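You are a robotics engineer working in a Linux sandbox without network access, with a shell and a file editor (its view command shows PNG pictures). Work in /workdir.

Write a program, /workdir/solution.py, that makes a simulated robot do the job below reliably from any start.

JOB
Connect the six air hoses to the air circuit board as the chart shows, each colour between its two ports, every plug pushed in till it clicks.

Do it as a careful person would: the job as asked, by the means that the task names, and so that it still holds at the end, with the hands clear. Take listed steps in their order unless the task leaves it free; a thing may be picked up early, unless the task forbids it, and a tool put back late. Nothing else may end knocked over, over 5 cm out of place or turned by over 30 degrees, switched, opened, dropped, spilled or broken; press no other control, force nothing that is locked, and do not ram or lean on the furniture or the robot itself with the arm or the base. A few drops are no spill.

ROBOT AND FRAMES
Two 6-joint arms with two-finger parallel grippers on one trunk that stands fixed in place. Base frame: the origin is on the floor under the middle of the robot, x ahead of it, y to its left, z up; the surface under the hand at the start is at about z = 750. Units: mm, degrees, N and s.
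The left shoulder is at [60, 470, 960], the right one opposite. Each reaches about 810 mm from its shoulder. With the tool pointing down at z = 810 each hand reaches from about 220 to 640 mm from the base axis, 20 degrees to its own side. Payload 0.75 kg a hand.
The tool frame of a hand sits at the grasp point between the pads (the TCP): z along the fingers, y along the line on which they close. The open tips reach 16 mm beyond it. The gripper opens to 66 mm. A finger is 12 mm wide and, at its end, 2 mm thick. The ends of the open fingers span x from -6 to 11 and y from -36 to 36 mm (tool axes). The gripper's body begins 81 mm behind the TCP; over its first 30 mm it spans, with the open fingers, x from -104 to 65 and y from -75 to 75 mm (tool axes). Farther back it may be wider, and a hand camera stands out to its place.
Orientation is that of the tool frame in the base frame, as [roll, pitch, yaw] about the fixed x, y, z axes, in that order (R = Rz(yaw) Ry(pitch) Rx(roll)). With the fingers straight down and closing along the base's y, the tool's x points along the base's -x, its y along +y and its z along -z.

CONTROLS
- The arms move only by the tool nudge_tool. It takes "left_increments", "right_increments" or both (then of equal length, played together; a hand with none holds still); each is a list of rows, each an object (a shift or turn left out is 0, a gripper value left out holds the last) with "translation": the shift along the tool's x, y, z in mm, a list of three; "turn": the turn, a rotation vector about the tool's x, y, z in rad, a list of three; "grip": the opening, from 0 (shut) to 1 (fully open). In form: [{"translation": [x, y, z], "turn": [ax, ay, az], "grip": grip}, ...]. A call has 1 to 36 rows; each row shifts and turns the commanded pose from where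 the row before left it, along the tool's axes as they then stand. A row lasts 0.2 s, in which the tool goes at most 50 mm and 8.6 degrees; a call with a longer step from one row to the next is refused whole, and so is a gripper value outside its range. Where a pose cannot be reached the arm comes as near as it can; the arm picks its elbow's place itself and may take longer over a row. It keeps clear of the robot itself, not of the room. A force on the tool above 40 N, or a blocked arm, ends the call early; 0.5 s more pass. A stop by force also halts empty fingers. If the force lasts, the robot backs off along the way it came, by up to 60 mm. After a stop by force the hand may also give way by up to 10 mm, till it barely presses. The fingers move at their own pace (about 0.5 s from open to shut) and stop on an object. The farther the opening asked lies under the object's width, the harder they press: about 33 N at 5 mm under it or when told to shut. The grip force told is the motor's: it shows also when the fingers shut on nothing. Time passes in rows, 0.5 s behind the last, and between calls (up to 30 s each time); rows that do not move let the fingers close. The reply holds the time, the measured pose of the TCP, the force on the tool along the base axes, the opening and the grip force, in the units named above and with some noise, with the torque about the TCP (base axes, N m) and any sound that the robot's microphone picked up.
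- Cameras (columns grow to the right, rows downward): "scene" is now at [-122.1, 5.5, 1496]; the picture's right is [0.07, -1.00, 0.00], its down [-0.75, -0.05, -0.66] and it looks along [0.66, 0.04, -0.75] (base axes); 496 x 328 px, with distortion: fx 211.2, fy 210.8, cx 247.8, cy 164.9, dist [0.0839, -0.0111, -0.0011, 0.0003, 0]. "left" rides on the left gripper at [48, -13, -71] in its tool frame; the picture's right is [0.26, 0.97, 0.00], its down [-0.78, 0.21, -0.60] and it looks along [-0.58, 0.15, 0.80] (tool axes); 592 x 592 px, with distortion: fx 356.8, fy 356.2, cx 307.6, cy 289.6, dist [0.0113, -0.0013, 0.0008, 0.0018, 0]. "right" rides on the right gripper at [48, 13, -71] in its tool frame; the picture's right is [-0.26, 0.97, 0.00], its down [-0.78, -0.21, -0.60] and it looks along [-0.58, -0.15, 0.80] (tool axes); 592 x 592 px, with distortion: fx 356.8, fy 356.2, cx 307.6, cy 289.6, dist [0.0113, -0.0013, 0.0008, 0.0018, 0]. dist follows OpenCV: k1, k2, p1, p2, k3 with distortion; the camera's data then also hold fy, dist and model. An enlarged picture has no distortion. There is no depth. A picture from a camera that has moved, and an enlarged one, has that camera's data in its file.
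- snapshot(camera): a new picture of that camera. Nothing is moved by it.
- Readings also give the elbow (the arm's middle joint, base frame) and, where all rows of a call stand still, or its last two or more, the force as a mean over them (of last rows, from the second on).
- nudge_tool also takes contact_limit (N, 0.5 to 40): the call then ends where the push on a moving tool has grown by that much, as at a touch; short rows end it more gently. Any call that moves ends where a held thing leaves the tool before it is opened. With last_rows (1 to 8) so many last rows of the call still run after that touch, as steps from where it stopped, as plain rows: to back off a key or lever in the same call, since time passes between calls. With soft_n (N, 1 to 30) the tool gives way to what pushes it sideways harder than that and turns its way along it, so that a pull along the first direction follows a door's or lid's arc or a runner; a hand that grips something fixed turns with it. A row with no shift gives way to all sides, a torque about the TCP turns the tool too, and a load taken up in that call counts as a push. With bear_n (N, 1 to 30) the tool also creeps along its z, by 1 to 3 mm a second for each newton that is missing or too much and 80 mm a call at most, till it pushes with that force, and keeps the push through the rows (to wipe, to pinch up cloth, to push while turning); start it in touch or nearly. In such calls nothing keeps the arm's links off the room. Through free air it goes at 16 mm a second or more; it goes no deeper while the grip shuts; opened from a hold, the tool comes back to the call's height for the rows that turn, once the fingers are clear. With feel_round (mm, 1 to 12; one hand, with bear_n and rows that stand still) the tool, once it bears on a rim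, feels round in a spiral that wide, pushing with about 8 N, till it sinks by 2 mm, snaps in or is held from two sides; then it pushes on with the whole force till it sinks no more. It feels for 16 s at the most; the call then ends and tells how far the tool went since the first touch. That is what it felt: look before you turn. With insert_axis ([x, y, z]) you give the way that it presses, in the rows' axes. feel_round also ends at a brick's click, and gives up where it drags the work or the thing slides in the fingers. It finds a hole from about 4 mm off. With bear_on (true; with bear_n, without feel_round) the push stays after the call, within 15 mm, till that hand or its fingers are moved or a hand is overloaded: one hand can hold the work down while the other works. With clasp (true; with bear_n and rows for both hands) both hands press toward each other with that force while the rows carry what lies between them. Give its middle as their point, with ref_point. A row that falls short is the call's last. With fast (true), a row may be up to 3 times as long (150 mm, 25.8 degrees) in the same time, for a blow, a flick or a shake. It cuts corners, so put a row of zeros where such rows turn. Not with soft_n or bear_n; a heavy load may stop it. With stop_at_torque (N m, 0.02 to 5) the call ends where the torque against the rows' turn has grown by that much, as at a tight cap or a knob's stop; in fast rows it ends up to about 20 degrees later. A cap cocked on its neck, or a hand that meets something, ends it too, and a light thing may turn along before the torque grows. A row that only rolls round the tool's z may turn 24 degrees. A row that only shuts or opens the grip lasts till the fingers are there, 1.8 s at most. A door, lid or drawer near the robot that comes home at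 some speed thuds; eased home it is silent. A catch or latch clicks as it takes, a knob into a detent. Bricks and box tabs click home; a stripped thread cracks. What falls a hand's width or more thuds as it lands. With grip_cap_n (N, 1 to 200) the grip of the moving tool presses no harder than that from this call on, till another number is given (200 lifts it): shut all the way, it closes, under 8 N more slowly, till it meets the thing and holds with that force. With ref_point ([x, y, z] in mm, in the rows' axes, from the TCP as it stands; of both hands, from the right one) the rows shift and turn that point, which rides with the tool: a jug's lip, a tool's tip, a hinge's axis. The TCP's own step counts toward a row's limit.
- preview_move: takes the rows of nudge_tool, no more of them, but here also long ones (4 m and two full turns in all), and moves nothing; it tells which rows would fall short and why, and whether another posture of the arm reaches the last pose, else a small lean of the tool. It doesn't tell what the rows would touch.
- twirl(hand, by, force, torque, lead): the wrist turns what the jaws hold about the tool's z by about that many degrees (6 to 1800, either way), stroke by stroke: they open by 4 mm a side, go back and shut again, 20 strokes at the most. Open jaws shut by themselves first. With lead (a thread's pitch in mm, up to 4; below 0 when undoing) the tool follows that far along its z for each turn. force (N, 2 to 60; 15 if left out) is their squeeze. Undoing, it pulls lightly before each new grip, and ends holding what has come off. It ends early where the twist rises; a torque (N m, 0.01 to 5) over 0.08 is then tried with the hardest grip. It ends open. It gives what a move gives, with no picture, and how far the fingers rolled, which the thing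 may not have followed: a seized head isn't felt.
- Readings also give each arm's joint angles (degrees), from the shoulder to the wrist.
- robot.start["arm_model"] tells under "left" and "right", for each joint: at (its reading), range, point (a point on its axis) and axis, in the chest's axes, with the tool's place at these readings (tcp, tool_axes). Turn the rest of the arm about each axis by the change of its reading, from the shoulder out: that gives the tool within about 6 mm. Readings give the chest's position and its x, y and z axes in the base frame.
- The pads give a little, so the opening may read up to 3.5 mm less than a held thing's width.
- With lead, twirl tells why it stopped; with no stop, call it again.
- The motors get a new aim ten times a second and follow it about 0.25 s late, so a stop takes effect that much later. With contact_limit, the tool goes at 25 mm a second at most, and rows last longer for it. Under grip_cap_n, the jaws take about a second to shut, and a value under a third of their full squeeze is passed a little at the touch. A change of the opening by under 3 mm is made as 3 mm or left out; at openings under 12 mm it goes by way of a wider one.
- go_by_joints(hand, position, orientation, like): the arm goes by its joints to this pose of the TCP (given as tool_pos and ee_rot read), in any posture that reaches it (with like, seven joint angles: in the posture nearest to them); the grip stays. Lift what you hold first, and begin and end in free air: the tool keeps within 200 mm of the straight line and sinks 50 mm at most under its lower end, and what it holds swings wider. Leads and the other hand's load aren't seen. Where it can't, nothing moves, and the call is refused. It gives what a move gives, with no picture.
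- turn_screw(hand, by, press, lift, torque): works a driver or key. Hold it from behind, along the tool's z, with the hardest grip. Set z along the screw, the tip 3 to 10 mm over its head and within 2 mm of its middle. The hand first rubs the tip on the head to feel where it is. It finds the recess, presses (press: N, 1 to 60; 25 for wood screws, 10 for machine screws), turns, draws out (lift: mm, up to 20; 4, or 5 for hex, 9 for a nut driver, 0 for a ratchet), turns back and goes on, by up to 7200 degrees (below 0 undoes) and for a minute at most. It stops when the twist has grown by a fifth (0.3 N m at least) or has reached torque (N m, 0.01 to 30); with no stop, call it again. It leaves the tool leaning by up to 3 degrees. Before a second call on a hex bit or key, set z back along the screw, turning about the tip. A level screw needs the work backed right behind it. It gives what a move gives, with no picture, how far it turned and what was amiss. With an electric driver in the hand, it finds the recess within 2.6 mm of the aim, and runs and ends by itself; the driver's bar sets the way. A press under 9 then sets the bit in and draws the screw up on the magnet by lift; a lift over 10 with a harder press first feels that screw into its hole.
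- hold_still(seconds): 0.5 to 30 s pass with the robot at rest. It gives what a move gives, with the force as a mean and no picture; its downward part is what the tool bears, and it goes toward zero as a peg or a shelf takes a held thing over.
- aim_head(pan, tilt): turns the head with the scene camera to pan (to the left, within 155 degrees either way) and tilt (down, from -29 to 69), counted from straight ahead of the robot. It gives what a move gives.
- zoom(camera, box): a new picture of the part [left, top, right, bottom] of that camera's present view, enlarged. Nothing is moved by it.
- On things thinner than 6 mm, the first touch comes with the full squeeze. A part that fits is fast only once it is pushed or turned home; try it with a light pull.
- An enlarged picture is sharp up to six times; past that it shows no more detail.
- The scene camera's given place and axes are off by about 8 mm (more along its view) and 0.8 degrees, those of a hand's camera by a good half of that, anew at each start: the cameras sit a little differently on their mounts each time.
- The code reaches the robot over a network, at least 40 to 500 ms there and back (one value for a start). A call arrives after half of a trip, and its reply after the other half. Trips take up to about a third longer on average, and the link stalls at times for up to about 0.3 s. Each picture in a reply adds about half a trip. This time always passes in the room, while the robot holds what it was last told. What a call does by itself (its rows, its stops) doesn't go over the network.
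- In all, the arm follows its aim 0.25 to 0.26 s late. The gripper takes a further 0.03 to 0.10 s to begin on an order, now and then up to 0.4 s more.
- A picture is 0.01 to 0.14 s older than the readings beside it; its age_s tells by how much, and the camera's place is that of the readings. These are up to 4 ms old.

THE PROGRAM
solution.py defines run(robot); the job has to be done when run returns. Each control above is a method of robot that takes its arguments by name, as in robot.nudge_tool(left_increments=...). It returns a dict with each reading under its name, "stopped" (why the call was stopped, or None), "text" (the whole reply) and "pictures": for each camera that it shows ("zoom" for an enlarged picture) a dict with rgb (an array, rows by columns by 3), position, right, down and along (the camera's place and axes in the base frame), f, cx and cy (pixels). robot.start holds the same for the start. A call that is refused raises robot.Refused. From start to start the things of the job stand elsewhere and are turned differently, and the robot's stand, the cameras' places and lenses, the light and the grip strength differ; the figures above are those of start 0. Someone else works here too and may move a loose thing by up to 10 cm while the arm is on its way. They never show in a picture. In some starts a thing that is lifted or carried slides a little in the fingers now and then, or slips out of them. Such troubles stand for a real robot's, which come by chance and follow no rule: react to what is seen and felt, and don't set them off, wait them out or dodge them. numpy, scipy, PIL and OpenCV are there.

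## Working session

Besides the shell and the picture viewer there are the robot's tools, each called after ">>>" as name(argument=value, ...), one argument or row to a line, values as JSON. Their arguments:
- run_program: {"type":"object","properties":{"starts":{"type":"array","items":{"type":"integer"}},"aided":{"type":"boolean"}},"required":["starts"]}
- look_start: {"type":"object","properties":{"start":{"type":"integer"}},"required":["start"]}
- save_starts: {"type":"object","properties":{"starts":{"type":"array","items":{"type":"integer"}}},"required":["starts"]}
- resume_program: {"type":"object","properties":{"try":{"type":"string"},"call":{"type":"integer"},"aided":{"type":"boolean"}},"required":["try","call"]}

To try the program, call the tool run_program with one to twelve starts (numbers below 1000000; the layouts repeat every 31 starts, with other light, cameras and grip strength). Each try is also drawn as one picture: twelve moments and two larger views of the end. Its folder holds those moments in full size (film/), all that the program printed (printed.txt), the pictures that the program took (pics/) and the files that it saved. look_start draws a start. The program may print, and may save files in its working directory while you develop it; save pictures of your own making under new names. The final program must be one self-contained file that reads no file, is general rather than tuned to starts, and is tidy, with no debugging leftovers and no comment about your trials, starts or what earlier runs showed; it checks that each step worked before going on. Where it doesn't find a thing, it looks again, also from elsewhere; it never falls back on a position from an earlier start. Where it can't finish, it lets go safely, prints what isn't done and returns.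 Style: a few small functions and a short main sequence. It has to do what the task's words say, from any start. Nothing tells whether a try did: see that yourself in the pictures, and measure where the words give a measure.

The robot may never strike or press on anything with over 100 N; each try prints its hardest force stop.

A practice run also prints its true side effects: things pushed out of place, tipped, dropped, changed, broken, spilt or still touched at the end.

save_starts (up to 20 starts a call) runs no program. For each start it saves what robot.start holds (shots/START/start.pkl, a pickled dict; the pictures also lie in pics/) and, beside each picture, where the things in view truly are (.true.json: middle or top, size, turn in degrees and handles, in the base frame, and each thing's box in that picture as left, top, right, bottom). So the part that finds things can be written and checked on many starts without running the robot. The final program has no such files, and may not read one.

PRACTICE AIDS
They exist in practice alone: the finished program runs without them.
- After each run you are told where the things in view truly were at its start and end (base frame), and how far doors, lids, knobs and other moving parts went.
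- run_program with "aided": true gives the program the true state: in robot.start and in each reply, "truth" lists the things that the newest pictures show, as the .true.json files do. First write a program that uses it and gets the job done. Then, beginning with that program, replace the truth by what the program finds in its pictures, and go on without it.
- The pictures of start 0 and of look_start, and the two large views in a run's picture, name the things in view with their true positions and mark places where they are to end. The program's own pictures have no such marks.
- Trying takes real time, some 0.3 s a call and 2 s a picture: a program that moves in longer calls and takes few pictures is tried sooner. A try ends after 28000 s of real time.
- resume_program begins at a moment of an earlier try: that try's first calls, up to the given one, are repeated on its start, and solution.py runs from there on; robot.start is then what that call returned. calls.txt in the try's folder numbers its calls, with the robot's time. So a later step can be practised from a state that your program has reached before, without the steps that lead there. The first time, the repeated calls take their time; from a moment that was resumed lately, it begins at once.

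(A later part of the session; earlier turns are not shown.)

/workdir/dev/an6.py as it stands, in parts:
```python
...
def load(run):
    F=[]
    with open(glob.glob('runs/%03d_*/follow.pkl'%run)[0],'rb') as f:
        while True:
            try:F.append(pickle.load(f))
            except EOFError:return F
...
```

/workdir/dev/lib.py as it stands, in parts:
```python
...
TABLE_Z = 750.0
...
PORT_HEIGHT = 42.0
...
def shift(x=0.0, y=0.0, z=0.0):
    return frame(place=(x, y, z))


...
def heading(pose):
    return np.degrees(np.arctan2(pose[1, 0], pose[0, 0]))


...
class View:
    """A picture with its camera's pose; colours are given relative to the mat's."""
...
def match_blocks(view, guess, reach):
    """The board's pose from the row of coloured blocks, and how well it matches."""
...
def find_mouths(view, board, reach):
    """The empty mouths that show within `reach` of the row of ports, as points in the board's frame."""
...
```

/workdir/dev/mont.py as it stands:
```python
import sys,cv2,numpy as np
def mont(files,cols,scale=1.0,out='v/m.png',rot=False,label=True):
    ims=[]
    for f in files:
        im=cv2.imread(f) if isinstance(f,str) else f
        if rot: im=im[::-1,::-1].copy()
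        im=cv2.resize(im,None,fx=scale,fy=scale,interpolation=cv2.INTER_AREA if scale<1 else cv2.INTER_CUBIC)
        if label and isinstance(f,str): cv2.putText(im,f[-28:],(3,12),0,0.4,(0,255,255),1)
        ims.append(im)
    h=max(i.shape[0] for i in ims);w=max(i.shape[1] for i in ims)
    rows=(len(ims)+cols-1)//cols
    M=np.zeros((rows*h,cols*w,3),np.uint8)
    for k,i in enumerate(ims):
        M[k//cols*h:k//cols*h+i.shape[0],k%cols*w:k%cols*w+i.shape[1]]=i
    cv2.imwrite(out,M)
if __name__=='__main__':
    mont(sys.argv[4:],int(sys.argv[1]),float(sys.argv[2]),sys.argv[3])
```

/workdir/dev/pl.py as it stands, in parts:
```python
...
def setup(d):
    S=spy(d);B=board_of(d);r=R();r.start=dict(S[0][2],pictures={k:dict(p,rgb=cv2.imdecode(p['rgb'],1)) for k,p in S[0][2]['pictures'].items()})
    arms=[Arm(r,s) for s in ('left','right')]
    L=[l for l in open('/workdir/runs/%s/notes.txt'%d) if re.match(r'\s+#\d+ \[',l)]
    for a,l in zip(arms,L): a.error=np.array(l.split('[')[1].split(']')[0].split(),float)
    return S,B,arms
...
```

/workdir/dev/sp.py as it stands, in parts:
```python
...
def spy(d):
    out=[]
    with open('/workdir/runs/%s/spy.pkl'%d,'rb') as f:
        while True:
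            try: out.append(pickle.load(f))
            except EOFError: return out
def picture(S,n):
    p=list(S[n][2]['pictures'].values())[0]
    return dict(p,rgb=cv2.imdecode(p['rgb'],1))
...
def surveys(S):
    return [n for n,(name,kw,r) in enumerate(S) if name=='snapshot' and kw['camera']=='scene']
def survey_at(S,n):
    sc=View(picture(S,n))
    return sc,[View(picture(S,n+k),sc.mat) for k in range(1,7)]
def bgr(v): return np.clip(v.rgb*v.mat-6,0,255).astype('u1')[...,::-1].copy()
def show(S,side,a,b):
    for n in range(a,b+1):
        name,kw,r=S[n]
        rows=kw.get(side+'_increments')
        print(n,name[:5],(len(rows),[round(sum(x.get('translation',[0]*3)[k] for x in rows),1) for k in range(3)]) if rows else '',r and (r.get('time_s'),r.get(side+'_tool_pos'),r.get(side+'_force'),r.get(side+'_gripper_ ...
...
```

View /workdir/v/m.png

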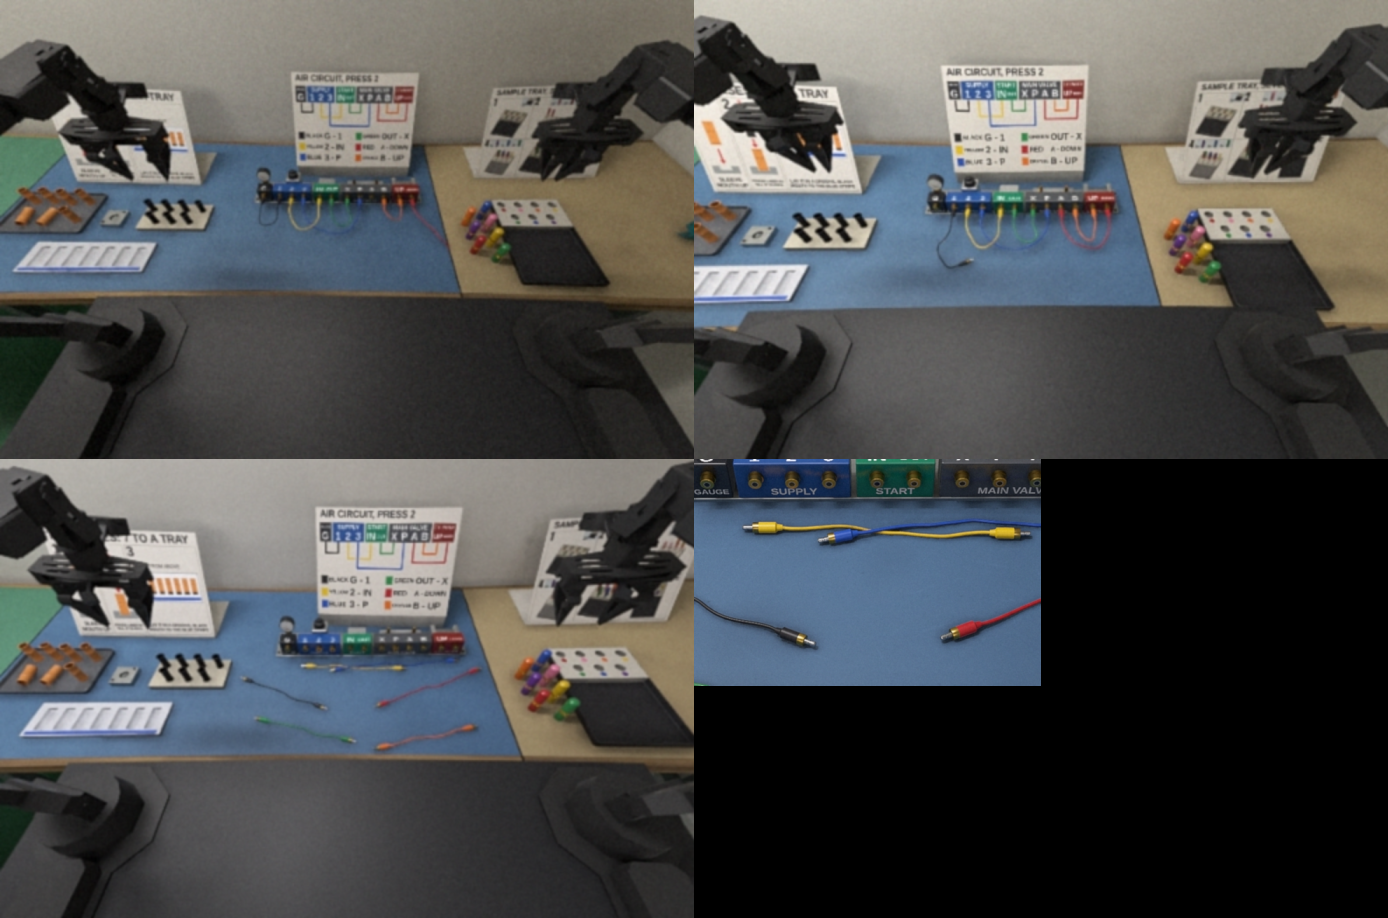

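```bash
cd /workdir && cat > dev/t1.py <<'E'
import sys; sys.path.insert(0,'/workdir/dev')
from pl import *
from mont import mont
ims=[]
d='039_start8'
S,B,arms=setup(d)
for n in (577,633): 
    n=max(x for x in surveys(S) if x<=n+3); sc,vs=survey_at(S,n); print(n)
    ims+= [cv2.resize(bgr(sc)[100:230,150:400],None,fx=2.4,fy=2.4)]
ims.append(bgr(vs[2]))
for n in range(584,640):
    if S[n][0]=='snapshot' and S[n][1]['camera']!='scene': ims.append(bgr(View(picture(S,n)))[::-1,::-1].copy()); print(n)
for n in range(640,663):
    if S[n][0]=='snapshot' and S[n][1]['camera']=='right' and len(ims)<6: ims.append(bgr(View(picture(S,n)))[::-1,::-1].copy()); print(n)
mont(ims,3,0.75,'v/m.png')
show(S,'right',584,632)
S=spy('039_start23'); sc,vs=survey_at(S,surveys(S)[0])
b,s=match_blocks(sc, shift(550, 0, TABLE_Z + PORT_HEIGHT), 150); print(b[:3,3],heading(b),s)
for v in vs[3:]:
    print(find_mouths(v,b,19), find_mouths(v,b,40))
E
python3 dev/t1.py
```

```text
578
633
587
604
653
584 zoom  (None, None, None, None) []
585 nudge (10, [119.6, 241.5, 146.6]) (670.1, [323.3, -160.6, 898.7], [-4.7, -7.1, 0.5], 23.8) []
586 nudge (3, [36.1, -12.6, 78.7]) (671.3, [319.6, -162.0, 815.5], [1.1, 1.6, 3.8], 23.8) []
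587 snaps  (None, None, None, None) []
588 nudge (1, [23.2, 11.5, -12.9]) (673.1, [310.4, -136.9, 814.5], [-3.3, -9.2, 1.9], 0.0) []
589 nudge (2, [3.2, -5.4, 23.5]) (674.1, [309.1, -141.2, 795.2], [-1.1, 2.6, 3.2], 0.0) []
590 nudge (1, [9.8, 5.8, 2.8]) (675.0, [309.7, -137.8, 786.3], [-3.1, -7.6, 3.2], 0.0) []
591 nudge (2, [-25.8, -1.7, 4.6]) (676.0, [320.5, -157.2, 779.9], [3.1, 8.7, -4.7], 0.0) []
592 nudge (1, [0, 0, 0]) (677.0, [320.5, -157.8, 780.5], [1.3, 2.5, -3.9], 23.9) []
593 nudge (3, [9.9, -1.4, 10.2]) (678.2, [320.9, -153.6, 779.1], [-4.0, -6.7, 3.0], 23.9) []
594 nudge (3, [-1.6, -4.3, 9.4]) (679.5, [320.5, -156.1, 773.7], [-0.2, 2.1, 2.6], 23.9) []
595 nudge (2, [3.4, 3.2, 1.1]) (680.5, [320.2, -156.7, 768.4], [-3.4, -7.3, 2.9], 23.9) []
596 nudge (2, [2.1, -4.0, 5.1]) (681.5, [320.4, -156.0, 768.1], [-1.0, -0.9, 10.9], 24.5) []
597 nudge (1, [-1.6, 2.8, -2.8]) (682.4, [320.5, -156.0, 768.1], [-4.2, -6.3, 9.0], 24.7) []
598 nudge (1, [0, 0, 0]) (683.4, [319.6, -156.6, 768.3], [-4.1, -4.7, 8.5], 11.0) []
599 nudge (1, [-12.2, 1.4, -22.4]) (684.2, [319.9, -158.2, 776.9], [3.5, 5.8, -6.3], 10.8) []
600 nudge (2, [19.4, 5.7, -20.7]) (685.2, [309.6, -139.7, 787.1], [0.2, -2.0, -5.4], 10.8) []
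601 nudge (4, [-27.1, 2.3, -48.5]) (686.7, [309.7, -140.5, 840.8], [-0.6, -0.3, -6.5], 10.8) []
602 nudge (11, [-37.5, -97.5, 17.2]) (689.5, [305.4, -246.0, 847.9], [3.7, 7.7, -2.7], 10.8) []
603 nudge (8, [-201.9, 7.0, 94.5]) (691.7, [524.5, -232.2, 854.5], [-8.0, -5.5, 0.5], 10.8) []
604 snaps  (None, None, None, None) []
605 zoom  (None, None, None, None) []
606 nudge (2, [43.1, 27.3, 20.0]) (693.6, [499.3, -208.4, 821.8], [1.3, 1.6, 3.4], 10.8) []
607 nudge (2, [-8.1, 0.5, 18.4]) (694.6, [508.8, -206.8, 805.1], [-7.2, -3.6, 2.3], 10.8) []
608 nudge (3, [-1.9, -2.8, 2.4]) (695.9, [513.2, -207.9, 804.1], [-4.3, -3.7, 3.5], 10.8) []
609 nudge (3, [-4.6, 1.5, 1.6]) (697.1, [518.0, -205.7, 805.4], [-8.0, -5.2, 1.7], 10.8) []
610 nudge (3, [-1.1, -2.9, 1.8]) (698.3, [519.6, -207.9, 803.7], [-8.8, -5.3, 2.5], 10.8) []
611 nudge (3, [-2.9, -0.2, 1.0]) (699.5, [522.1, -208.4, 803.7], [-9.6, -5.2, 0.9], 10.8) []
612 nudge (1, [-2.5, 1.2, 0.1]) (700.4, [524.7, -207.6, 804.2], [-4.9, -4.1, 3.6], 10.8) []
613 nudge (1, [-4.1, -2.7, 0.7]) (701.2, [525.4, -207.8, 804.8], [-14.2, -7.0, 5.9], 10.8) []
614 nudge (1, [-2.8, -0.7, -0.1]) (702.0, [527.9, -208.0, 805.3], [-12.9, -5.5, 5.3], 10.8) []
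615 nudge (1, [-5.4, -1.9, -0.3]) (702.8, [530.3, -208.2, 805.6], [-15.8, -6.1, 2.1], 10.8) []
616 nudge (1, [-5.5, -0.5, 0.4]) (703.6, [531.4, -208.2, 805.4], [-21.1, -5.8, 5.7], 10.8) []
617 nudge (1, [-4.0, -1.0, 0.2]) (704.6, [533.2, -208.2, 805.5], [-22.2, -6.4, 5.3], 10.8) []
618 nudge (1, [-1.6, -0.2, 0.8]) (705.4, [534.4, -208.3, 805.7], [-24.4, -6.8, 4.2], 10.8) []
619 nudge (1, [-11.6, -1.8, -9.2]) (706.2, [534.8, -208.4, 805.9], [-19.1, -0.2, -1.1], 10.8) []
620 nudge (1, [15.2, 2.5, 9.0]) (707.0, [534.9, -208.4, 805.7], [-14.8, -1.3, 6.1], 10.8) []
621 nudge (1, [-17.9, -4.0, -9.9]) (707.9, [535.1, -208.6, 805.7], [-26.4, -4.0, -2.6], 10.8) []
622 nudge (1, [18.3, 3.8, 9.3]) (708.7, [536.5, -208.5, 806.0], [-10.5, 0.0, 2.1], 10.8) ['heard: snap']
623 nudge (1, [-22.1, -5.2, -10.4]) (709.5, [536.8, -208.7, 806.2], [-25.9, -3.5, -0.9], 10.8) []
624 nudge (1, [28.7, 10.3, 5.0]) (710.4, [536.7, -208.2, 806.0], [-3.2, -1.5, 3.2], 10.8) []
625 nudge (1, [8.3, 3.7, 1.6]) (711.2, [536.6, -208.0, 806.1], [3.7, -1.7, 2.9], 10.8) []
626 nudge (1, [-24.4, -9.6, -5.2]) (712.0, [536.6, -208.3, 806.2], [-15.0, -2.6, -2.4], 10.8) []
627 nudge (1, [16.4, 6.2, 2.5]) (712.9, [536.7, -208.0, 806.0], [0.1, -1.6, 1.0], 10.8) []
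628 nudge (1, [0, 0, 0]) (713.9, [536.4, -207.2, 806.5], [-1.2, -1.5, -1.1], 23.8) []
629 nudge (2, [-2.3, 2.6, -31.3]) (714.9, [525.5, -206.2, 824.7], [8.1, 5.9, -4.8], 23.8) []
630 nudge (3, [-41.5, -3.0, -69.0]) (716.1, [526.7, -207.4, 900.5], [-0.2, 0.0, -6.0], 23.8) []
631 nudge (8, [158.6, -192.6, -229.8]) (718.5, [329.0, -401.0, 1100.0], [1.0, 1.2, -5.0], 23.8) []
632 go_by  (719.3, [328.9, -401.4, 1100.2], [4.6, 0.1, 1.6], 23.8) []
[595. -75. 792.] 0.0 0.7698882222175598
[[  0.  265.6 -12.7]] [[  0.  265.6 -12.7]]
[[   0.  -124.9  -10.3]
 [   0.   -37.1  -10.6]
 [   0.    63.8  -11.3]
 [   0.   121.   -11.4]
 [   0.   208.7  -12. ]
 [   0.   265.6  -12.8]] [[   0.  -124.9  -10.3]
 [   0.   -37.1  -10.6]
 [   0.    63.8  -11.3]
 [   0.   121.   -11.4]
 [   0.   208.7  -12. ]
 [   0.   265.6  -12.8]]
[[   0.  -271.    -9.3]
 [   0.  -226.7   -9.6]
 [   0.  -169.2   -9.8]
 [   0.  -125.2  -10.4]
 [   0.   -81.   -10.2]] [[   0.  -271.    -9.3]
 [   0.  -226.7   -9.6]
 [   0.  -169.2   -9.8]
 [   0.  -125.2  -10.4]
 [   0.   -81.   -10.2]]
```

View /workdir/v/m.png

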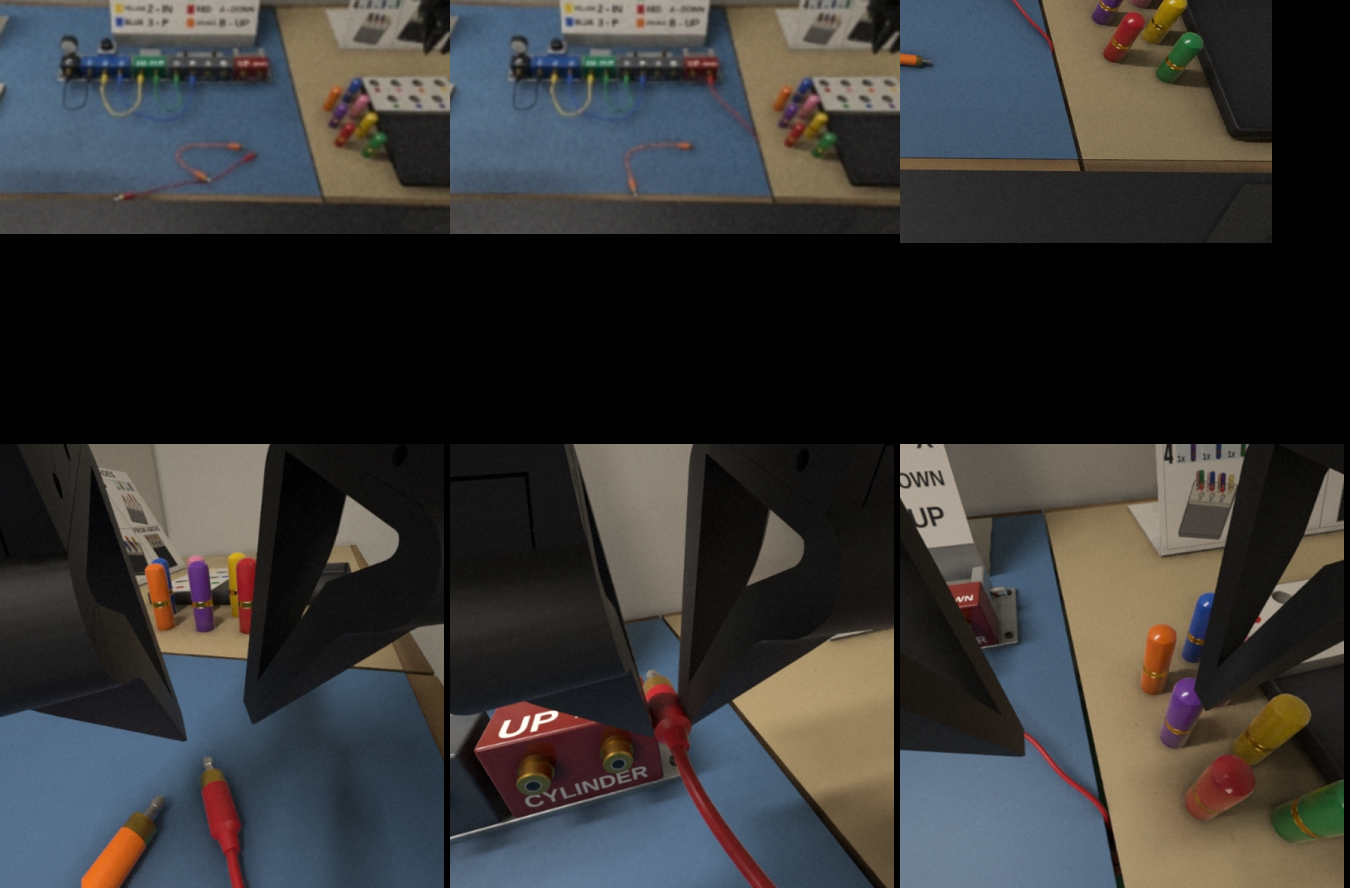

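```bash
cd /workdir && cat > dev/t1.py <<'E'
import sys; sys.path.insert(0,'/workdir/dev')
from pl import *
d='039_start8'
S,B,arms=setup(d)
for n in range(540,665):
    r=S[n][2]
    if r and r.get('truth') and S[n][0]=='snapshot':
        print(n,S[n][1],[(t.get('name')[:12],t.get('middle'),t.get('size'),t.get('turn')) for t in r['truth'] if 'red' in t.get('name') and 'hose' in t['name']])
print([ (t['name'],t.get('middle') or t.get('top'),t.get('size')) for t in S[0][2]['truth'] if 'hose' not in t['name'] and 'lipst' not in t['name'] and 'liner' not in t['name']])
E
python3 dev/t1.py; ls runs/039_start8/film; cat runs/039_start8/calls.txt | sed -n 600,606p
```

```text
543 {'camera': 'scene'} [('red air hose', None, None, None), ('red hose plu', None, [12.0, 12.0, 46.0], None), ('red hose plu', None, [12.0, 12.0, 46.0], None)]
552 {'camera': 'right'} [('red air hose', None, None, None), ('red hose plu', None, [12.0, 12.0, 46.0], None), ('red hose plu', None, [12.0, 12.0, 46.0], None)]
569 {'camera': 'right'} [('red air hose', None, None, None), ('red hose plu', None, [12.0, 12.0, 46.0], None), ('red hose plu', None, [12.0, 12.0, 46.0], None)]
578 {'camera': 'scene'} [('red air hose', None, None, None), ('red hose plu', None, [12.0, 12.0, 46.0], None), ('red hose plu', None, [12.0, 12.0, 46.0], None)]
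587 {'camera': 'right'} [('red air hose', None, None, None), ('red hose plu', None, [12.0, 12.0, 46.0], None), ('red hose plu', None, [12.0, 12.0, 46.0], None)]
604 {'camera': 'right'} [('red air hose', None, None, None), ('red hose plu', None, [12.0, 12.0, 46.0], None), ('red hose plu', None, [12.0, 12.0, 46.0], None)]
633 {'camera': 'scene'} [('red air hose', None, None, None), ('red hose plu', None, [12.0, 12.0, 46.0], None)]
641 {'camera': 'left'} [('red air hose', None, None, None), ('red hose plu', None, [12.0, 12.0, 46.0], None)]
643 {'camera': 'left'} [('red air hose', None, None, None), ('red hose plu', None, [12.0, 12.0, 46.0], None)]
645 {'camera': 'left'} [('red air hose', None, None, None), ('red hose plu', None, [12.0, 12.0, 46.0], None)]
647 {'camera': 'left'} [('red air hose', None, None, None), ('red hose plu', None, [12.0, 12.0, 46.0], None)]
649 {'camera': 'left'} [('red air hose', None, None, None), ('red hose plu', None, [12.0, 12.0, 46.0], None)]
653 {'camera': 'right'} [('red air hose', None, None, None), ('red hose plu', None, [12.0, 12.0, 46.0], None), ('red hose plu', None, [12.0, 12.0, 46.0], None)]
655 {'camera': 'right'} [('red air hose', None, None, None), ('red hose plu', None, [12.0, 12.0, 46.0], None)]
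657 {'camera': 'right'} [('red air hose', None, None, None), ('red hose plu', None, [12.0, 12.0, 46.0], None)]
659 {'camera': 'right'} [('red air hose', None, None, None), ('red hose plu', None, [12.0, 12.0, 46.0], None)]
661 {'camera': 'right'} [('red air hose', None, None, None), ('red hose plu', None, [12.0, 12.0, 46.0], None)]
[]
00_0s.png
01_54s.png
02_87s.png
03_143s.png
04_220s.png
05_326s.png
06_422s.png
07_546s.png
08_617s.png
09_719s.png
10_839s.png
11_960s.png
600 685.2 s nudge_tool
601 686.7 s nudge_tool
602 689.5 s nudge_tool
603 691.7 s nudge_tool
604 691.8 s snapshot
605 692.2 s zoom
606 693.6 s nudge_tool
```

```bash
cd /workdir && cat > dev/t1.py <<'E'
import sys; sys.path.insert(0,'/workdir/dev')
from pl import *
d='039_start8'
S,B,arms=setup(d)
print(S[604][2]['truth'][0])
for n in (543,569,578,587,604,633,653):
    r=S[n][2]
    print(n,[([v for k,v in t.items() if k.startswith(('middle','turn'))]) for t in r['truth'] if 'red' in t.get('name') and 'hose' in t['name']])
E
python3 dev/t1.py; python3 dev/mont.py 2 0.8 v/m.png runs/039_start8/film/08_617s.png runs/039_start8/film/09_719s.png
```

```text
{'name': 'green air hose', 'centre': [483.0, 26.0, 783.0], 'corners': [[526.0, 7.0, 793.0], [526.0, 62.0, 791.0], [459.0, 35.0, 764.0], [457.0, -3.0, 789.0]], 'top_z': 795.0}
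543 [[], [], []]
569 [[], [], []]
578 [[], [], []]
587 [[], [], []]
604 [[], [], []]
633 [[], []]
653 [[], [], []]
```

View /workdir/v/m.png

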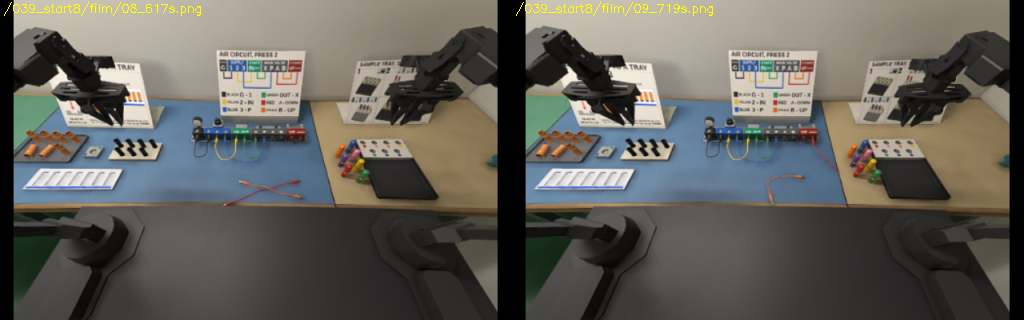

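```bash
cd /workdir && cat > dev/t1.py <<'E'
import sys; sys.path.insert(0,'/workdir/dev')
from pl import *
d='039_start8'
S,B,arms=setup(d)
for n in (34,431,457,482,543,569,578,587,604,633,653):
    r=S[n][2]
    print(n,[t['centre'] for t in r['truth'] if 'red' in t.get('name') and 'hose' in t['name']], [t['corners'] for t in r['truth'] if t['name']=='red air hose'][:n in (604,633)])
print({t['name']:t['centre'] for t in S[633][2]['truth'] if 'hose' not in t['name']})
E
python3 dev/t1.py; ls shots | head -40; python3 - <<'E'
import json,glob
for s in range(31):
    f=glob.glob('/workdir/shots/%d/pics/*scene*.true.json'%s)
    if not f: continue
    t=json.load(open(f[0])); t=t if isinstance(t,list) else t.get('things',t)
    if s==0: print({x['name'] for x in t})
E
```

```text
34 [[286.0, -20.0, 753.0], [248.0, 131.0, 756.0], [329.0, -170.0, 756.0]] []
431 [[280.0, -22.0, 753.0], [218.0, 121.0, 756.0], [329.0, -170.0, 756.0]] []
457 [[280.0, -22.0, 753.0], [218.0, 121.0, 756.0], [329.0, -170.0, 756.0]] []
482 [[280.0, -22.0, 753.0], [218.0, 121.0, 756.0], [329.0, -170.0, 756.0]] []
543 [[280.0, -22.0, 753.0], [218.0, 121.0, 756.0], [329.0, -170.0, 756.0]] []
569 [[267.0, -31.0, 753.0], [219.0, 117.0, 756.0], [330.0, -173.0, 756.0]] []
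578 [[261.0, -33.0, 753.0], [219.0, 117.0, 756.0], [326.0, -172.0, 756.0]] []
587 [[261.0, -33.0, 753.0], [219.0, 117.0, 756.0], [326.0, -172.0, 756.0]] []
604 [[410.0, -287.0, 777.0], [335.0, -314.0, 659.0], [535.0, -240.0, 840.0]] [[[514.0, -239.0, 839.0], [514.0, -239.0, 839.0], [338.0, -316.0, 680.0], [341.0, -317.0, 689.0]]]
633 [[422.0, -280.0, 755.0], [547.0, -216.0, 792.0]] [[[526.0, -216.0, 792.0], [526.0, -216.0, 792.0], [350.0, -318.0, 672.0], [351.0, -319.0, 676.0]]]
653 [[422.0, -280.0, 755.0], [347.0, -317.0, 651.0], [547.0, -216.0, 792.0]] []
{'red sample lipstick': [368.0, -389.0, 789.0], 'green sample lipstick': [340.0, -445.0, 789.0]}
0
1
10
11
12
13
14
15
16
17
18
19
2
20
21
22
23
24
25
26
27
28
29
3
30
4
5
6
7
8
9
{'black air hose', 'orange hose plug', 'orange air hose', 'green air hose', 'black hose plug', 'blue air hose', 'red hose plug', 'blue hose plug', 'yellow air hose', 'red air hose', 'green hose plug'}
```

```bash
cd /workdir && python3 dev/dg.py 039_start20,039_start2,039_start18,039_start5,039_start26 30 | cut -c1-700
```

```text
== 039_start18 23 steps All six hoses are connected.
#40 t=39 yellow 2 left cost 1.8 [419. 116.4] 87 tilt 25 roll 0 0 seated 0 failed 0
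       #43 look (([-2. , 0.5, 3. ]), 58) | #51 down 2 [-3.5 -3. 11.4] [-9.1, 7.9, 13.9] | #53 width 0.0
#65 t=74 yellow IN right cost 4.9 [422.3 -163. ] -86 tilt 25 roll 0 10 seated 0 failed 1
       #68 look (([-0.7, 0.8, -3. ]), 66) | #78 down -6 [-1.4 1.7 -0.4] [-7.8, -8.4, 6.2] | #80 width 10.8 | #87 held [2.8 0.7 6. -31.1 4.7] 0.05 0.32
#101 t=123 blue 3 left cost 5.9 [488.3 129.4] 84 tilt 25 roll -20 0 seated 0 failed 2
       #104 look (([-2.9, 4.5, 9. ]), 48) (([-2.4, 1.4, 3. ]), 48) | #113 down -2 [-2.2 -1.9 5. ] [-15.9, 13.8, 13.0] | #115 width 10.6 | #122 held [7.1 2.1 1.2 -20.4 1.2] 0.11 0.41 | #124 STOP left ["left hand out of reach, approached as far as the arm can: row 4 (row 4: the arm would meet the robot's body; short by 5.0 mm and 0.0 degrees)"]
#189 t=230 blue 3 left cost 5.3 [252.9 55.2] 92 tilt 25 roll 10 0 seated 1 failed 3
       #192 look (([-2.1, -1.1, 4.5]), 47) | #201 down -2 [0.7 -0.6 3. ] [4.0, -5.4, 15.2] | #203 width 10.8 | #209 held [-2.2 1.2 7.8 -30.5 0.3] 0.06 0.39
#223 t=276 blue 3 right cost 6.3 [331.7 -107.3] 100 tilt 35 roll 0 20 seated 1 failed 4
       #226 look
#238 t=300 blue 3 right cost 6.3 [331.7 -107.3] 100 tilt 35 roll 0 20 seated 1 failed 5
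       #241 look
#253 t=326 blue 3 right cost 7.4 [331.7 -107.3] 101 tilt 25 roll 0 20 seated 1 failed 6
       #256 look
#268 t=351 blue 3 right cost 6.3 [331.7 -107.3] 100 tilt 35 roll 0 20 seated 1 failed 7
       #271 look
#339 t=445 yellow IN left cost 4.4 [282.3 -49.1] -122 tilt 25 roll 0 -10 seated 2 failed 8
       #342 look (([-0.5, 3.9, -0. ]), 38) | #352 down -6 [0.6 2.7 0.6] [3.8, -1.5, 17.0] | #354 width 10.8 | #360 held [-2.1 -0.3 0.5 2.7 0.4] 0.5 0.72 | #373 enter [-3.6 0.9 -0.7] [-3. 1.6 -1.1] [-2.9 1.5 -1.6] | #386 enter [-4.1 -0.3 0.4] [-2.8 -0.6 -0.4] [-0.4 -0.5 -0.8] | #390 held [0.5 0.2 -1.4 1.4 0.1] 0.52 0.74 | #403 enter [-3.8 -0.4 0.7] [0.1 -0.4 0.4] [4.9 -0.5 0.3] | #411 push 16:0.1 18:2.1 20:4.5 True pull -0.2
#425 t=539 blue 3 left cost 2.9 [333.8 47.4] 68 tilt 25 roll 0 0 seated 3 failed 8
       #428 look (([-1.7, -0.4, 4.5]), 47) | #438 down -6 [-0. -0.9 0.6] [-10.6, 19.0, 13.5] | #440 width 11.0 | #446 held [-0.3 0.9 0.3 -1.2 0.7] 0.06 0.2 | #448 STOP left ['left hand out of reach, approached as far as the arm can: row 4 (row 4: joint 2 at its end (1 is at the shoulder); short by 19.0 mm and 2.0 degrees)'] | #452 STOP left ['left hand out of reach, approached as far as the arm can: row 3 (row 3: the arm is stretched; short by 10.0 mm and 1.0 degrees)']
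#462 t=588 blue 3 left cost 2.6 [358.7 22.9] 51 tilt 25 roll 0 0 seated 3 failed 9
       #465 look (([-0.5, -1.8, 3. ]), 48) | #475 down -6 [0.3 -0.6 0.6] [-7.8, 14.9, 11.5] | #477 width 5.1
#696 t=851 red A right cost 1.5 [254.5 -170.7] 126 tilt 25 roll 0 0 seated 7 failed 10
       #699 look (([-3.7, -2.4, 1.5]), 50) (([-3.7, -0.9, 6. ]), 52) | #709 down -6 [1.2 -0.2 -0.2] [-3.2, -6.6, 17.8] | #711 STOP the force on the tool | #713 width 10.8 | #719 held [-0.3 0.2 0.3 0.8 -0. ] 0.11 0.68 | #732 enter [-4.7 0.4 -0. ] [1.3 0.6 0.5] [5.9 0.8 0.3] | #745 push 16:0.5 18:0.7 20:1.7 22:2.9 24:3.2 26:5.2 True pull -0.1
#917 t=1086 green X left cost 7.7 [266.4 -86.9] -172 tilt 35 roll 20 -30 seated 11 failed 10
       #920 look (([-5.4, 1.2, -0. ]), 59) | #929 down -2 [-1.1 4.7 3.3] [-7.5, 13.0, 6.5] | #931 width 10.6 | #937 held [2.3 0.9 -5. 1.2 1.9] 0.19 0.7
#951 t=1136 green X right cost 1.8 [329. -119.9] -99 tilt 25 roll -10 0 seated 11 failed 11
       #954 look (([-1.7, 4.9, 1.5]), 74) | #963 down -2 [-2.8 2. 1.4] [9.5, 14.1, 12.7] | #965 width 10.8 | #971 held [14.1 1. -3. 4. 1.3] 0.24 0.47 | #984 enter [-4.3 -0.8 0.8] [1. 0.2 0.7] [2.1 2.1 -4.2] | #1001 push 16:0.1 18:-0.0 20:0.8 22:1.2 24:4.2 26:6.8 28:13.1 False pull 0.0 | #1007 held [-12.1 -0. 2.3 -5.4 -0.7] 0.54 0.66 | #1020 enter [-3.7 0.2 0.4] [-1.2 -1.1 -0.9] [-1.2 0.1 -0.9] | #1033 enter [-4.9 0.4 0.1] [-1.2 0.9 0.4] [-1. 1. -1.2] | #1046 enter [-3.3 -0.3 0.5] [1.8 -0.7 -0.2] [5.7 0.1 -0.6] | #1053 push 16:0.0 18:0.6 20:5.4 True pull -0.1
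== 039_start2 27 steps All six hoses are connected.
#40 t=38 blue P right cost 1.1 [459.2 -335.3] -75 tilt 25 roll 0 0 seated 0 failed 0
       #43 look (([-2.7, 0.3, -3. ]), 78) | #52 down -2 [-0.7 2. 1.6] [-7.6, -3.8, 10.3] | #54 width 10.7 | #61 held [4.7 -0. 1.2 -3. -0. ] 0.44 0.61 | #74 enter [-2.9 -0.4 0.5] [-0.8 0.4 -0.5] [-0.7 0.5 -0.5] | #87 enter [-3.8 0.5 -0.1] [2.7 0.1 -0.7] [6. 0.1 -0.8] | #104 push 16:0.1 18:0.2 20:0.3 22:0.8 24:1.0 26:1.6 28:4.2 31:12.0 False pull -0.2 | #111 held [-13.8 0. -1.2 -3.9 -0.7] 0.06 0.75
#179 t=186 yellow 2 left cost 5.2 [488.8 161.4] 80 tilt 25 roll -10 0 seated 1 failed 1
       #182 look (([-2.7, 3. , 4.5]), 19) | #191 down -2 [-14.8 6.8 8. ] [-26.6, 2.9, 16.1] | #193 width 0.0
#205 t=221 yellow 2 left cost 6.4 [491.7 161.3] 80 tilt 35 roll -10 0 seated 1 failed 2
       #208 look (([-4.7, 2.3, 3. ]), 43) | #216 STOP the force on the tool | #218 down -2 [-12.4 7.3 6.2] [-19.5, -4.8, 15.9] | #220 width 0.0
#232 t=257 yellow 2 left cost 7.7 [501.1 162.4] 76 tilt 35 roll -20 0 seated 1 failed 3
       #235 look (([-4.8, 2.9, 4.5]), 43) | #242 STOP the force on the tool | #244 down 2 [-17.5 7.7 12.5] [-29.9, -1.3, 20.2] | #246 width 0.0
#258 t=294 yellow 2 left cost 7.1 [507.7 161.2] 75 tilt 25 roll -20 0 seated 1 failed 4
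       #261 look (([-3.9, 2. , 3. ]), 22) | #264 STOP the force on the tool
#278 t=320 blue 3 left cost 4.2 [389.8 112.4] 48 tilt 25 roll 0 -10 seated 1 failed 5
       #281 look (([-1.8, -3.6, 1.5]), 56) (([-1.4, -2.8, 3. ]), 57) | #291 down -6 [-0.1 -1.6 -0. ] [-10.9, 16.9, 14.7] | #293 width 10.7 | #298 STOP the held thing left th
#312 t=359 blue P right cost 1.9 [314.3 -228.1] -90 tilt 25 roll 0 0 seated 1 failed 6
       #315 look (([-0.5, 2.7, -1.5]), 77) | #324 down -2 [1.4 0.1 1.5] [-3.8, -6.0, 15.8] | #326 width 10.7 | #333 held [0. 0.1 1.4 -1.7 0.1] 0.41 0.64 | #346 enter [-4. 0.5 -0.2] [1.2 0.2 1.8] [6.3 0.4 1.6] | #365 push 16:0.3 18:0.4 20:0.5 22:0.6 24:1.5 26:2.3 28:3.2 31:5.8 False pull -0.1 | #372 held [-4.9 -0.1 2.7 -4.7 -0.7] 0.37 0.76 | #385 enter [-4.1 1. -0.1] [-1.4 0.2 0.2] [4.2 0.3 0.8] | #392 push 16:0.8 18:1.3 20:5.8 True pull -0.1
#521 t=572 yellow IN right cost 4.5 [400.8 -85.9] -84 tilt 25 roll 10 0 seated 4 failed 6
       #524 look (([0.4, 1.6, -1.5]), 56) | #533 down -2 [0.1 -0.3 3.7] [-10.1, -14.2, 9.4] | #535 width 10.7 | #541 held [6.7 -0.2 -0.2 0.6 -1.2] 0.44 0.64 | #554 enter [-3.6 0.3 -0.4] [0.4 0.4 0.1] [3.7 0.7 0.2] | #559 push 16:1.6 18:6.2 True pull -0.1 | #573 search 2.0218145895147486
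#597 t=652 blue 3 right cost 3.5 [442.1 43.4] 45 tilt 25 roll 0 10 seated 5 failed 6
       #600 look (([-0.9, 0.1, 1.5]), 49) | #610 down -6 [2.8 0.5 0.5] [-7.9, -11.2, 8.0] | #612 width 11.3 | #618 held [-2.9 1.8 3. -4.6 3.7] 0.04 0.49 | #631 enter [-5.6 0.3 -1.2] [-1.3 -0.8 -0.1] [0.5 0.2 -0.1] | #645 enter [-4.2 0.6 -0.8] [0.2 -1.5 0.5] [1.1 1.4 -0.7] | #650 held [-2.1 -2.3 -1.7 6.5 -4.9] 0.03 0.62 | #663 enter [-3.8 0.4 0.7] [1.2 -0.4 1.3] [5.1 -0.3 1.1] | #673 push 16:0.1 18:1.1 20:4.9 True pull -0.1
#687 t=747 orange UP right cost 2.0 [358.8 -412.6] -88 tilt 25 roll 0 -10 seated 6 failed 6
       #690 look (([-0.8, 0.7, -3. ]), 79) | #699 down -2 [0.3 1.2 1.9] [-9.7, -3.9, 22.0] | #701 STOP the force on the tool | #703 width 10.7 | #710 held [0.8 0. 1.6 -3.4 0.1] 0.37 0.68 | #723 enter [-4.9 -0.9 -1.4] [1.2 -0.3 1.9] [5.2 -0.1 1.4] | #736 STOP the force on the tool | #741 push 16:-0.1 18:-0.0 20:0.3 22:0.4 24:0.7 26:1.1 28:2.6 31:9.9 False pull -1.8 | #747 held [-11.6 0.1 -1.2 0.7 -1. ] 0.49 0.8
#1025 t=1089 green X right cost 10.7 [290.5 -164.1] -154 tilt -15 roll 0 RELAY REV seated 11 failed 7
       #1028 look (([-4.6, 2.5, -1.5]), 89) | #1038 down -6 [-0.4 -0.9 0.8] [-8.6, -8.3, 26.9] | #1040 STOP the force on the tool | #1042 width 10.7
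#1059 t=1127 green X right cost 10.9 [300.8 -178.8] -135 tilt -15 roll 10 RELAY REV seated 11 failed 8
       #1062 look (([-3.7, 3.5, -3. ]), 89) | #1071 down -2 [-0.6 -0.9 3. ] [-12.7, -13.6, 24.2] | #1073 width 10.7
#1090 t=1162 green X right cost 11.0 [301.7 -178.8] -134 tilt -15 roll 10 RELAY REV seated 11 failed 9
       #1093 look (([-3.1, 4. , -1.5]), 86) | #1102 down -2 [-1.1 -0.2 2.7] [-10.4, -11.6, 19.7] | #1104 width 10.7
#1121 t=1196 green X left cost 13.0 [300.3 -176.7] -135 tilt 35 roll 30 RELAY seated 11 failed 10
       #1124 look (([0.1, 7.7, 4.5]), 67) | #1133 down -2 [2.4 8.1 5.2] [-7.2, 12.8, 10.4] | #1135 width 10.7
#1152 t=1237 green X left cost 11.1 [298.3 -158.9] -128 tilt 35 roll 20 RELAY seated 11 failed 11
       #1155 look (([2.3, 6.6, 3. ]), 66) | #1164 down -2 [0.6 3.8 5.6] [-6.0, 13.5, 10.2] | #1166 width 10.5
#1183 t=1276 green X left cost 12.7 [299. -159.8] -126 tilt 25 roll 20 RELAY seated 11 failed 12
       #1186 look (([1.5, 6.9, 4.5]), 80) | #1195 down -2 [1.5 3.9 5.6] [-7.0, 17.7, 10.3] | #1197 width 10.7
#1214 t=1314 green X right cost 11.7 [298.1 -159.8] -126 tilt -25 roll -20 RELAY REV seated 11 failed 13
       #1217 look (([-2.1, 3.1, -1.5]), 88) | #1226 down -2 [-3.8 -0.5 5. ] [-8.1, -17.4, 23.1] | #1228 width 10.7
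#1245 t=1348 green X right cost 3.1 [309.3 -181.4] -120 tilt 25 roll -20 0 seated 11 failed 14
       #1248 look (([-1.9, 3.1, -0. ]), 80) | #1257 down -2 [0.2 -0.3 6. ] [-2.3, -7.4, 18.5] | #1259 width 10.7 | #1265 held [5.3 -0.4 -1.4 -3.7 -0.9] 0.58 0.54
== 039_start20 16 steps All six hoses are connected.
#200 t=232 blue 3 left cost 3.8 [444.2 201.8] 74 tilt 25 roll 0 0 seated 3 failed 0
       #203 look (([0. , 1.8, 4.5]), 55) | #211 down 2 [-2.3 -1.7 10.5] [-0.6, -3.7, 15.5] | #213 width 0.0
#225 t=265 blue 3 left cost 4.3 [461. 206.2] 74 tilt 35 roll 0 0 seated 3 failed 1
       #228 look (([-1.6, 2. , 4.5]), 51) (([-1.5, 2. , 4.5]), 51) | #237 down -2 [-1.3 -1.7 2. ] [-1.9, 1.5, 6.1] | #239 width 10.9 | #246 held [-1.9 2.9 -9.5 16.9 5.4] 0.07 0.39 | #259 enter [-3.8 0.4 0.6] [0.3 -0.1 -1.6] [0.4 -0.6 -0.8] | #273 enter [-3.3 0.2 -0.5] [3.2 2.5 1.5] [15.1 9.4 2.4] | #278 push 16:0.3 18:11.4 False pull -3.8 | #284 held [13.7 -2.4 19.7 -44.1 -4.6] 0.05 0.18
#298 t=355 black 1 left cost 0.0 [321.9 174. ] -154 tilt 25 roll 0 0 seated 3 failed 2
       #301 look (([2.2, 4.2, 0. ]), 33) (([2.3, 4.2, 0. ]), 33) | #310 down -2 [-0.4 1. 1.5] [-3.8, 4.4, 11.3] | #312 width 10.9 | #318 held [-1.3 -0.2 0.5 1.5 0. ] 0.29 0.7 | #331 enter [-3.6 -0.7 0.4] [-1.6 0.5 -0.6] [-1.5 -0.1 -0.9] | #344 enter [-3.6 -0.6 -0.2] [2.1 -0.3 0.7] [6.4 -0.4 1. ] | #347 push 16:3.5 True pull -0.1
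#361 t=433 green X right cost 5.1 [351.9 -108.6] -72 tilt 25 roll 0 10 seated 4 failed 2
       #364 look (([1.2, 1. , 1.5]), 70) | #373 down -2 [-1. 1.7 1.5] [-0.5, -0.6, 10.0] | #375 width 10.9 | #382 held [2.8 0.2 3.8 4.5 0.1] 0.21 0.55 | #396 enter [-10.5 2.7 -5.4] [-10.7 -1.5 -5.1] [-10.4 -0.6 -3.7] | #409 enter [-7.8 1.6 -2.2] [-7.6 1.4 -2.6] [-4.7 1.2 0.8] | #413 held [9.9 -0.7 -4.9 -1.8 -1. ] 0.61 0.63 | #426 enter [-4.4 0.6 0.1] [2.9 -0.3 0.1] [8. 0.7 -0.8] | #431 push 16:0.4 18:4.8 True pull -0.1
#553 t=654 blue 3 left cost 1.0 [377.2 88.7] 80 tilt 25 roll 0 0 seated 7 failed 2
       #556 look (([-1.1, 2.2, 4.5]), 53) (([-1.2, 1.9, 4.5]), 55) | #565 down -2 [-0.7 -1.5 1.9] [-10.4, 18.7, 8.8] | #567 width 10.9 | #573 held [10.2 3.6 -1.8 6.2 6.4] 0.14 0.46 | #586 enter [-3.2 -0.9 0.5] [-1.9 0.6 -2.5] [-1.9 0.3 -1.9] | #599 enter [-3.1 1.9 -0.8] [-1.6 0. -2.7] [23. 10.5 7.4] | #606 push 16:0.4 18:7.3 20:17.7 False pull -5.6 | #613 cal left 0 0.4 1.3 False | #614 held [-0.1 -1.1 -1. 3.6 -2.8] 0.69 0.37 | #627 enter [-3.8 -0.1 0.4] [7.8 6.5 3. ] [40.5 26. 15.7] | #649 push 16:1.0 18:1.4 20:2.1 22:2.0 24:1.7 26:1.8 28:1.5 31:1.9 False pull -4.5 | #650 STOP the force on the tool | #652 STOP the force on the tool | #654 STOP the force on the tool | #656 STOP the force on 
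#876 t=1004 orange B right cost 5.0 [269.6 -78.3] 63 tilt 15 roll 0 0 seated 10 failed 3
       #879 look (([2.6, 0.9, 3. ]), 72) | #888 down -2 [-0. -0.3 2.5] [-7.7, -14.5, 13.5] | #890 width 10.9 | #897 held [-2.8 -0.6 4.2 -14.3 -2. ] 0.58 0.39
== 039_start26 17 steps All six hoses are connected.
#40 t=40 yellow 2 left cost 4.9 [512.5 211.1] 92 tilt 15 roll -10 0 seated 0 failed 0
       #43 look (([1.5, 2.7, 3. ]), 60) | #51 down 2 [-1. -5.1 9.7] [-6.3, 5.5, 9.7] | #53 width 0.0
#65 t=78 yellow 2 left cost 5.2 [538.2 211.3] 78 tilt 25 roll -20 0 seated 0 failed 1
       #68 look (([2.3, 2.6, 4.5]), 47) | #77 down -2 [-1.7 -7.4 6.1] [-7.1, 4.6, 9.1] | #79 width 0.0
#91 t=114 yellow IN left cost 16.1 [550.3 -67.7] -78 tilt 35 roll 30 -10 seated 0 failed 2
       #94 look (([1.8, -1.4, -3. ]), 52) | #103 down -2 [4. 3.9 6.8] [-16.3, 17.5, 8.8] | #105 width 10.5 | #112 held [-6.9 -1.2 -5.9 0.6 -1.5] 0.39 0.82
#286 t=360 blue 3 left cost 4.9 [364.3 114.4] 108 tilt 15 roll 10 -10 seated 3 failed 3
       #289 look (([1. , 4.3, 3. ]), 61) | #298 down -2 [-2.2 -0.9 5. ] [9.0, -9.2, 14.7] | #300 width 10.1 | #301 STOP the held thing left th
#629 t=772 red A right cost 1.4 [294.4 -160.3] 134 tilt 25 roll 0 0 seated 9 failed 4
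       #632 look (([2. , 1.9, 4.5]), 54) | #641 down -2 [0.2 -1.1 1.5] [0.3, -2.2, 12.8] | #643 width 10.7 | #649 held [-2.2 -1. -5.3 10.7 -2.4] 0.21 0.75 | #662 enter [-3.9 -0.9 -0.3] [-1.8 0.7 -0.4] [-1.6 1. -0.5] | #675 enter [-3.4 -0.8 0.4] [-1.8 1.5 -0.4] [-1.7 2. -0. ] | #679 held [-0. 1.1 5.9 -10.7 2. ] 0.49 0.72 | #692 enter [-3.2 -0.4 0.2] [1.7 0.4 0.6] [6.8 0.5 0.2] | #695 push 16:3.4 True pull -0.1
#766 t=929 green X right cost 9.9 [317.3 -74.2] -164 tilt -25 roll 0 RELAY REV seated 11 failed 4
       #769 look (([-0.1, -0.1, -0. ]), 90) | #779 down -6 [-0.6 -1.1 0.8] [-9.2, -14.9, 19.8] | #781 width 10.9
== 039_start5 14 steps All six hoses are connected.
#40 t=38 yellow IN right cost 3.4 [442.3 -184.1] -92 tilt 25 roll 0 0 seated 0 failed 0
       #43 look (([-0.5, 0.3, -3. ]), 67) | #52 down -2 [-0.7 1.7 1.6] [3.1, 4.5, 12.2] | #54 width 10.8 | #61 held [16.5 -4.8 -3. -3.4 -4.5] 0.1 0.26
#181 t=197 blue P right cost 1.1 [336.8 -228.4] -84 tilt 25 roll 0 0 seated 2 failed 1
       #184 look (([-0.9, -0.1, -3. ]), 73) | #193 down -2 [-0.9 2.3 2.9] [0.3, 1.2, 15.3] | #195 width 10.8 | #202 held [-0.5 0.6 2.2 -1.4 0.6] 0.11 0.68 | #215 enter [-3.8 0.7 0.7] [-2.3 -1. -0.8] [-1.6 -0.5 -1.2] | #228 enter [-4.8 -0.1 -0.2] [-0.2 0.2 -0.8] [5.4 0.3 -0.9] | #233 push 16:0.4 18:3.5 True pull 0.0
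#247 t=266 blue 3 right cost 2.8 [318.6 50.3] 72 tilt 25 roll 0 10 seated 3 failed 1
       #250 look (([1.1, -1. , 4.5]), 50) | #259 down -2 [2.5 -0.9 2.9] [0.8, -0.8, 12.2] | #261 width 10.8 | #267 held [-5.5 0.4 0.4 2.2 0.3] 0.2 0.71 | #280 enter [-3.6 0.6 -1.3] [-2.1 -0.7 -1.9] [-1.8 -0.7 -1.2] | #293 enter [-4. -0.1 -0.7] [-1.9 0.3 -0.2] [3.6 0. 0. ] | #314 push 16:0.8 18:0.6 20:0.9 22:1.7 24:3.7 26:4.3 28:6.5 True pull 0.0
#328 t=349 black G left cost 0.0 [291.3 42.7] 70 tilt 25 roll 0 0 seated 4 failed 1
       #331 look (([1.3, -0.9, 3. ]), 32) | #341 down -6 [-0.9 -1.4 0.5] [-0.3, -1.8, 13.6] | #343 width 10.8 | #350 held [2.8 3.2 -5. 9.4 5. ] 0.4 0.41 | #363 enter [-3.1 -0.2 -0.2] [0.5 0.6 -0.7] [0.8 0.6 -2. ] | #377 enter [-4.4 1.1 -0.3] [6.3 3. 3.1] [11.7 5.7 4.1] | #395 push 16:-0.1 18:-0.0 20:-0.1 22:0.3 24:0.4 26:0.6 28:1.1 31:1.5 False pull -3.6 | #401 held [-3. -3.2 7.2 -10.1 -4.8] 0.43 0.51 | #414 enter [-2.9 -1.2 0.8] [-1.5 0.1 -1.4] [5.2 -0.4 0.4] | #421 push 16:0.9 18:3.6 20:5.3 True pull -0.1
#545 t=569 red A right cost 1.3 [260.6 -195.9] 114 tilt 25 roll 0 0 seated 7 failed 1
       #548 look (([4.6, -1.6, 4.5]), 49) (([4.2, -1. , 6. ]), 51) | #557 down -2 [0.2 -1.2 4.1] [-6.6, -13.1, 27.0] | #559 STOP the force on the tool | #561 width 10.8 | #567 held [-3.4 0.6 1.2 1.1 0.6] 0.22 0.72 | #580 enter [-5. -0.4 -0.2] [0.5 0.3 0.6] [5.3 0.6 0.1] | #587 push 16:0.4 18:0.6 20:3.4 True pull -0.1
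#662 t=687 green OUT right cost 1.3 [263.8 -83.9] 157 tilt 25 roll 0 0 seated 9 failed 1
       #665 look (([1.5, -1.8, 1.5]), 50) | #674 down -2 [0.3 -0.7 3.5] [-4.8, -9.3, 14.7] | #676 width 0.0
#742 t=777 orange UP right cost 3.3 [281.8 -149.5] 54 tilt 25 roll 20 -10 seated 10 failed 2
       #745 look (([5.9, 1.4, 1.5]), 38) | #754 STOP the force on the tool | #755 down -2 [1.6 -0.4 9.4] [-0.5, 0.3, -1.9] | #757 width 10.8 | #764 held [-2.9 1.3 -4.5 3.3 1.8] 0.43 0.66 | #777 enter [-4.8 0.3 0.3] [1.1 0.2 0.5] [4.2 0.7 -0.1] | #786 push 16:0.2 18:1.9 20:4.4 22:6.1 True pull -0.1
```

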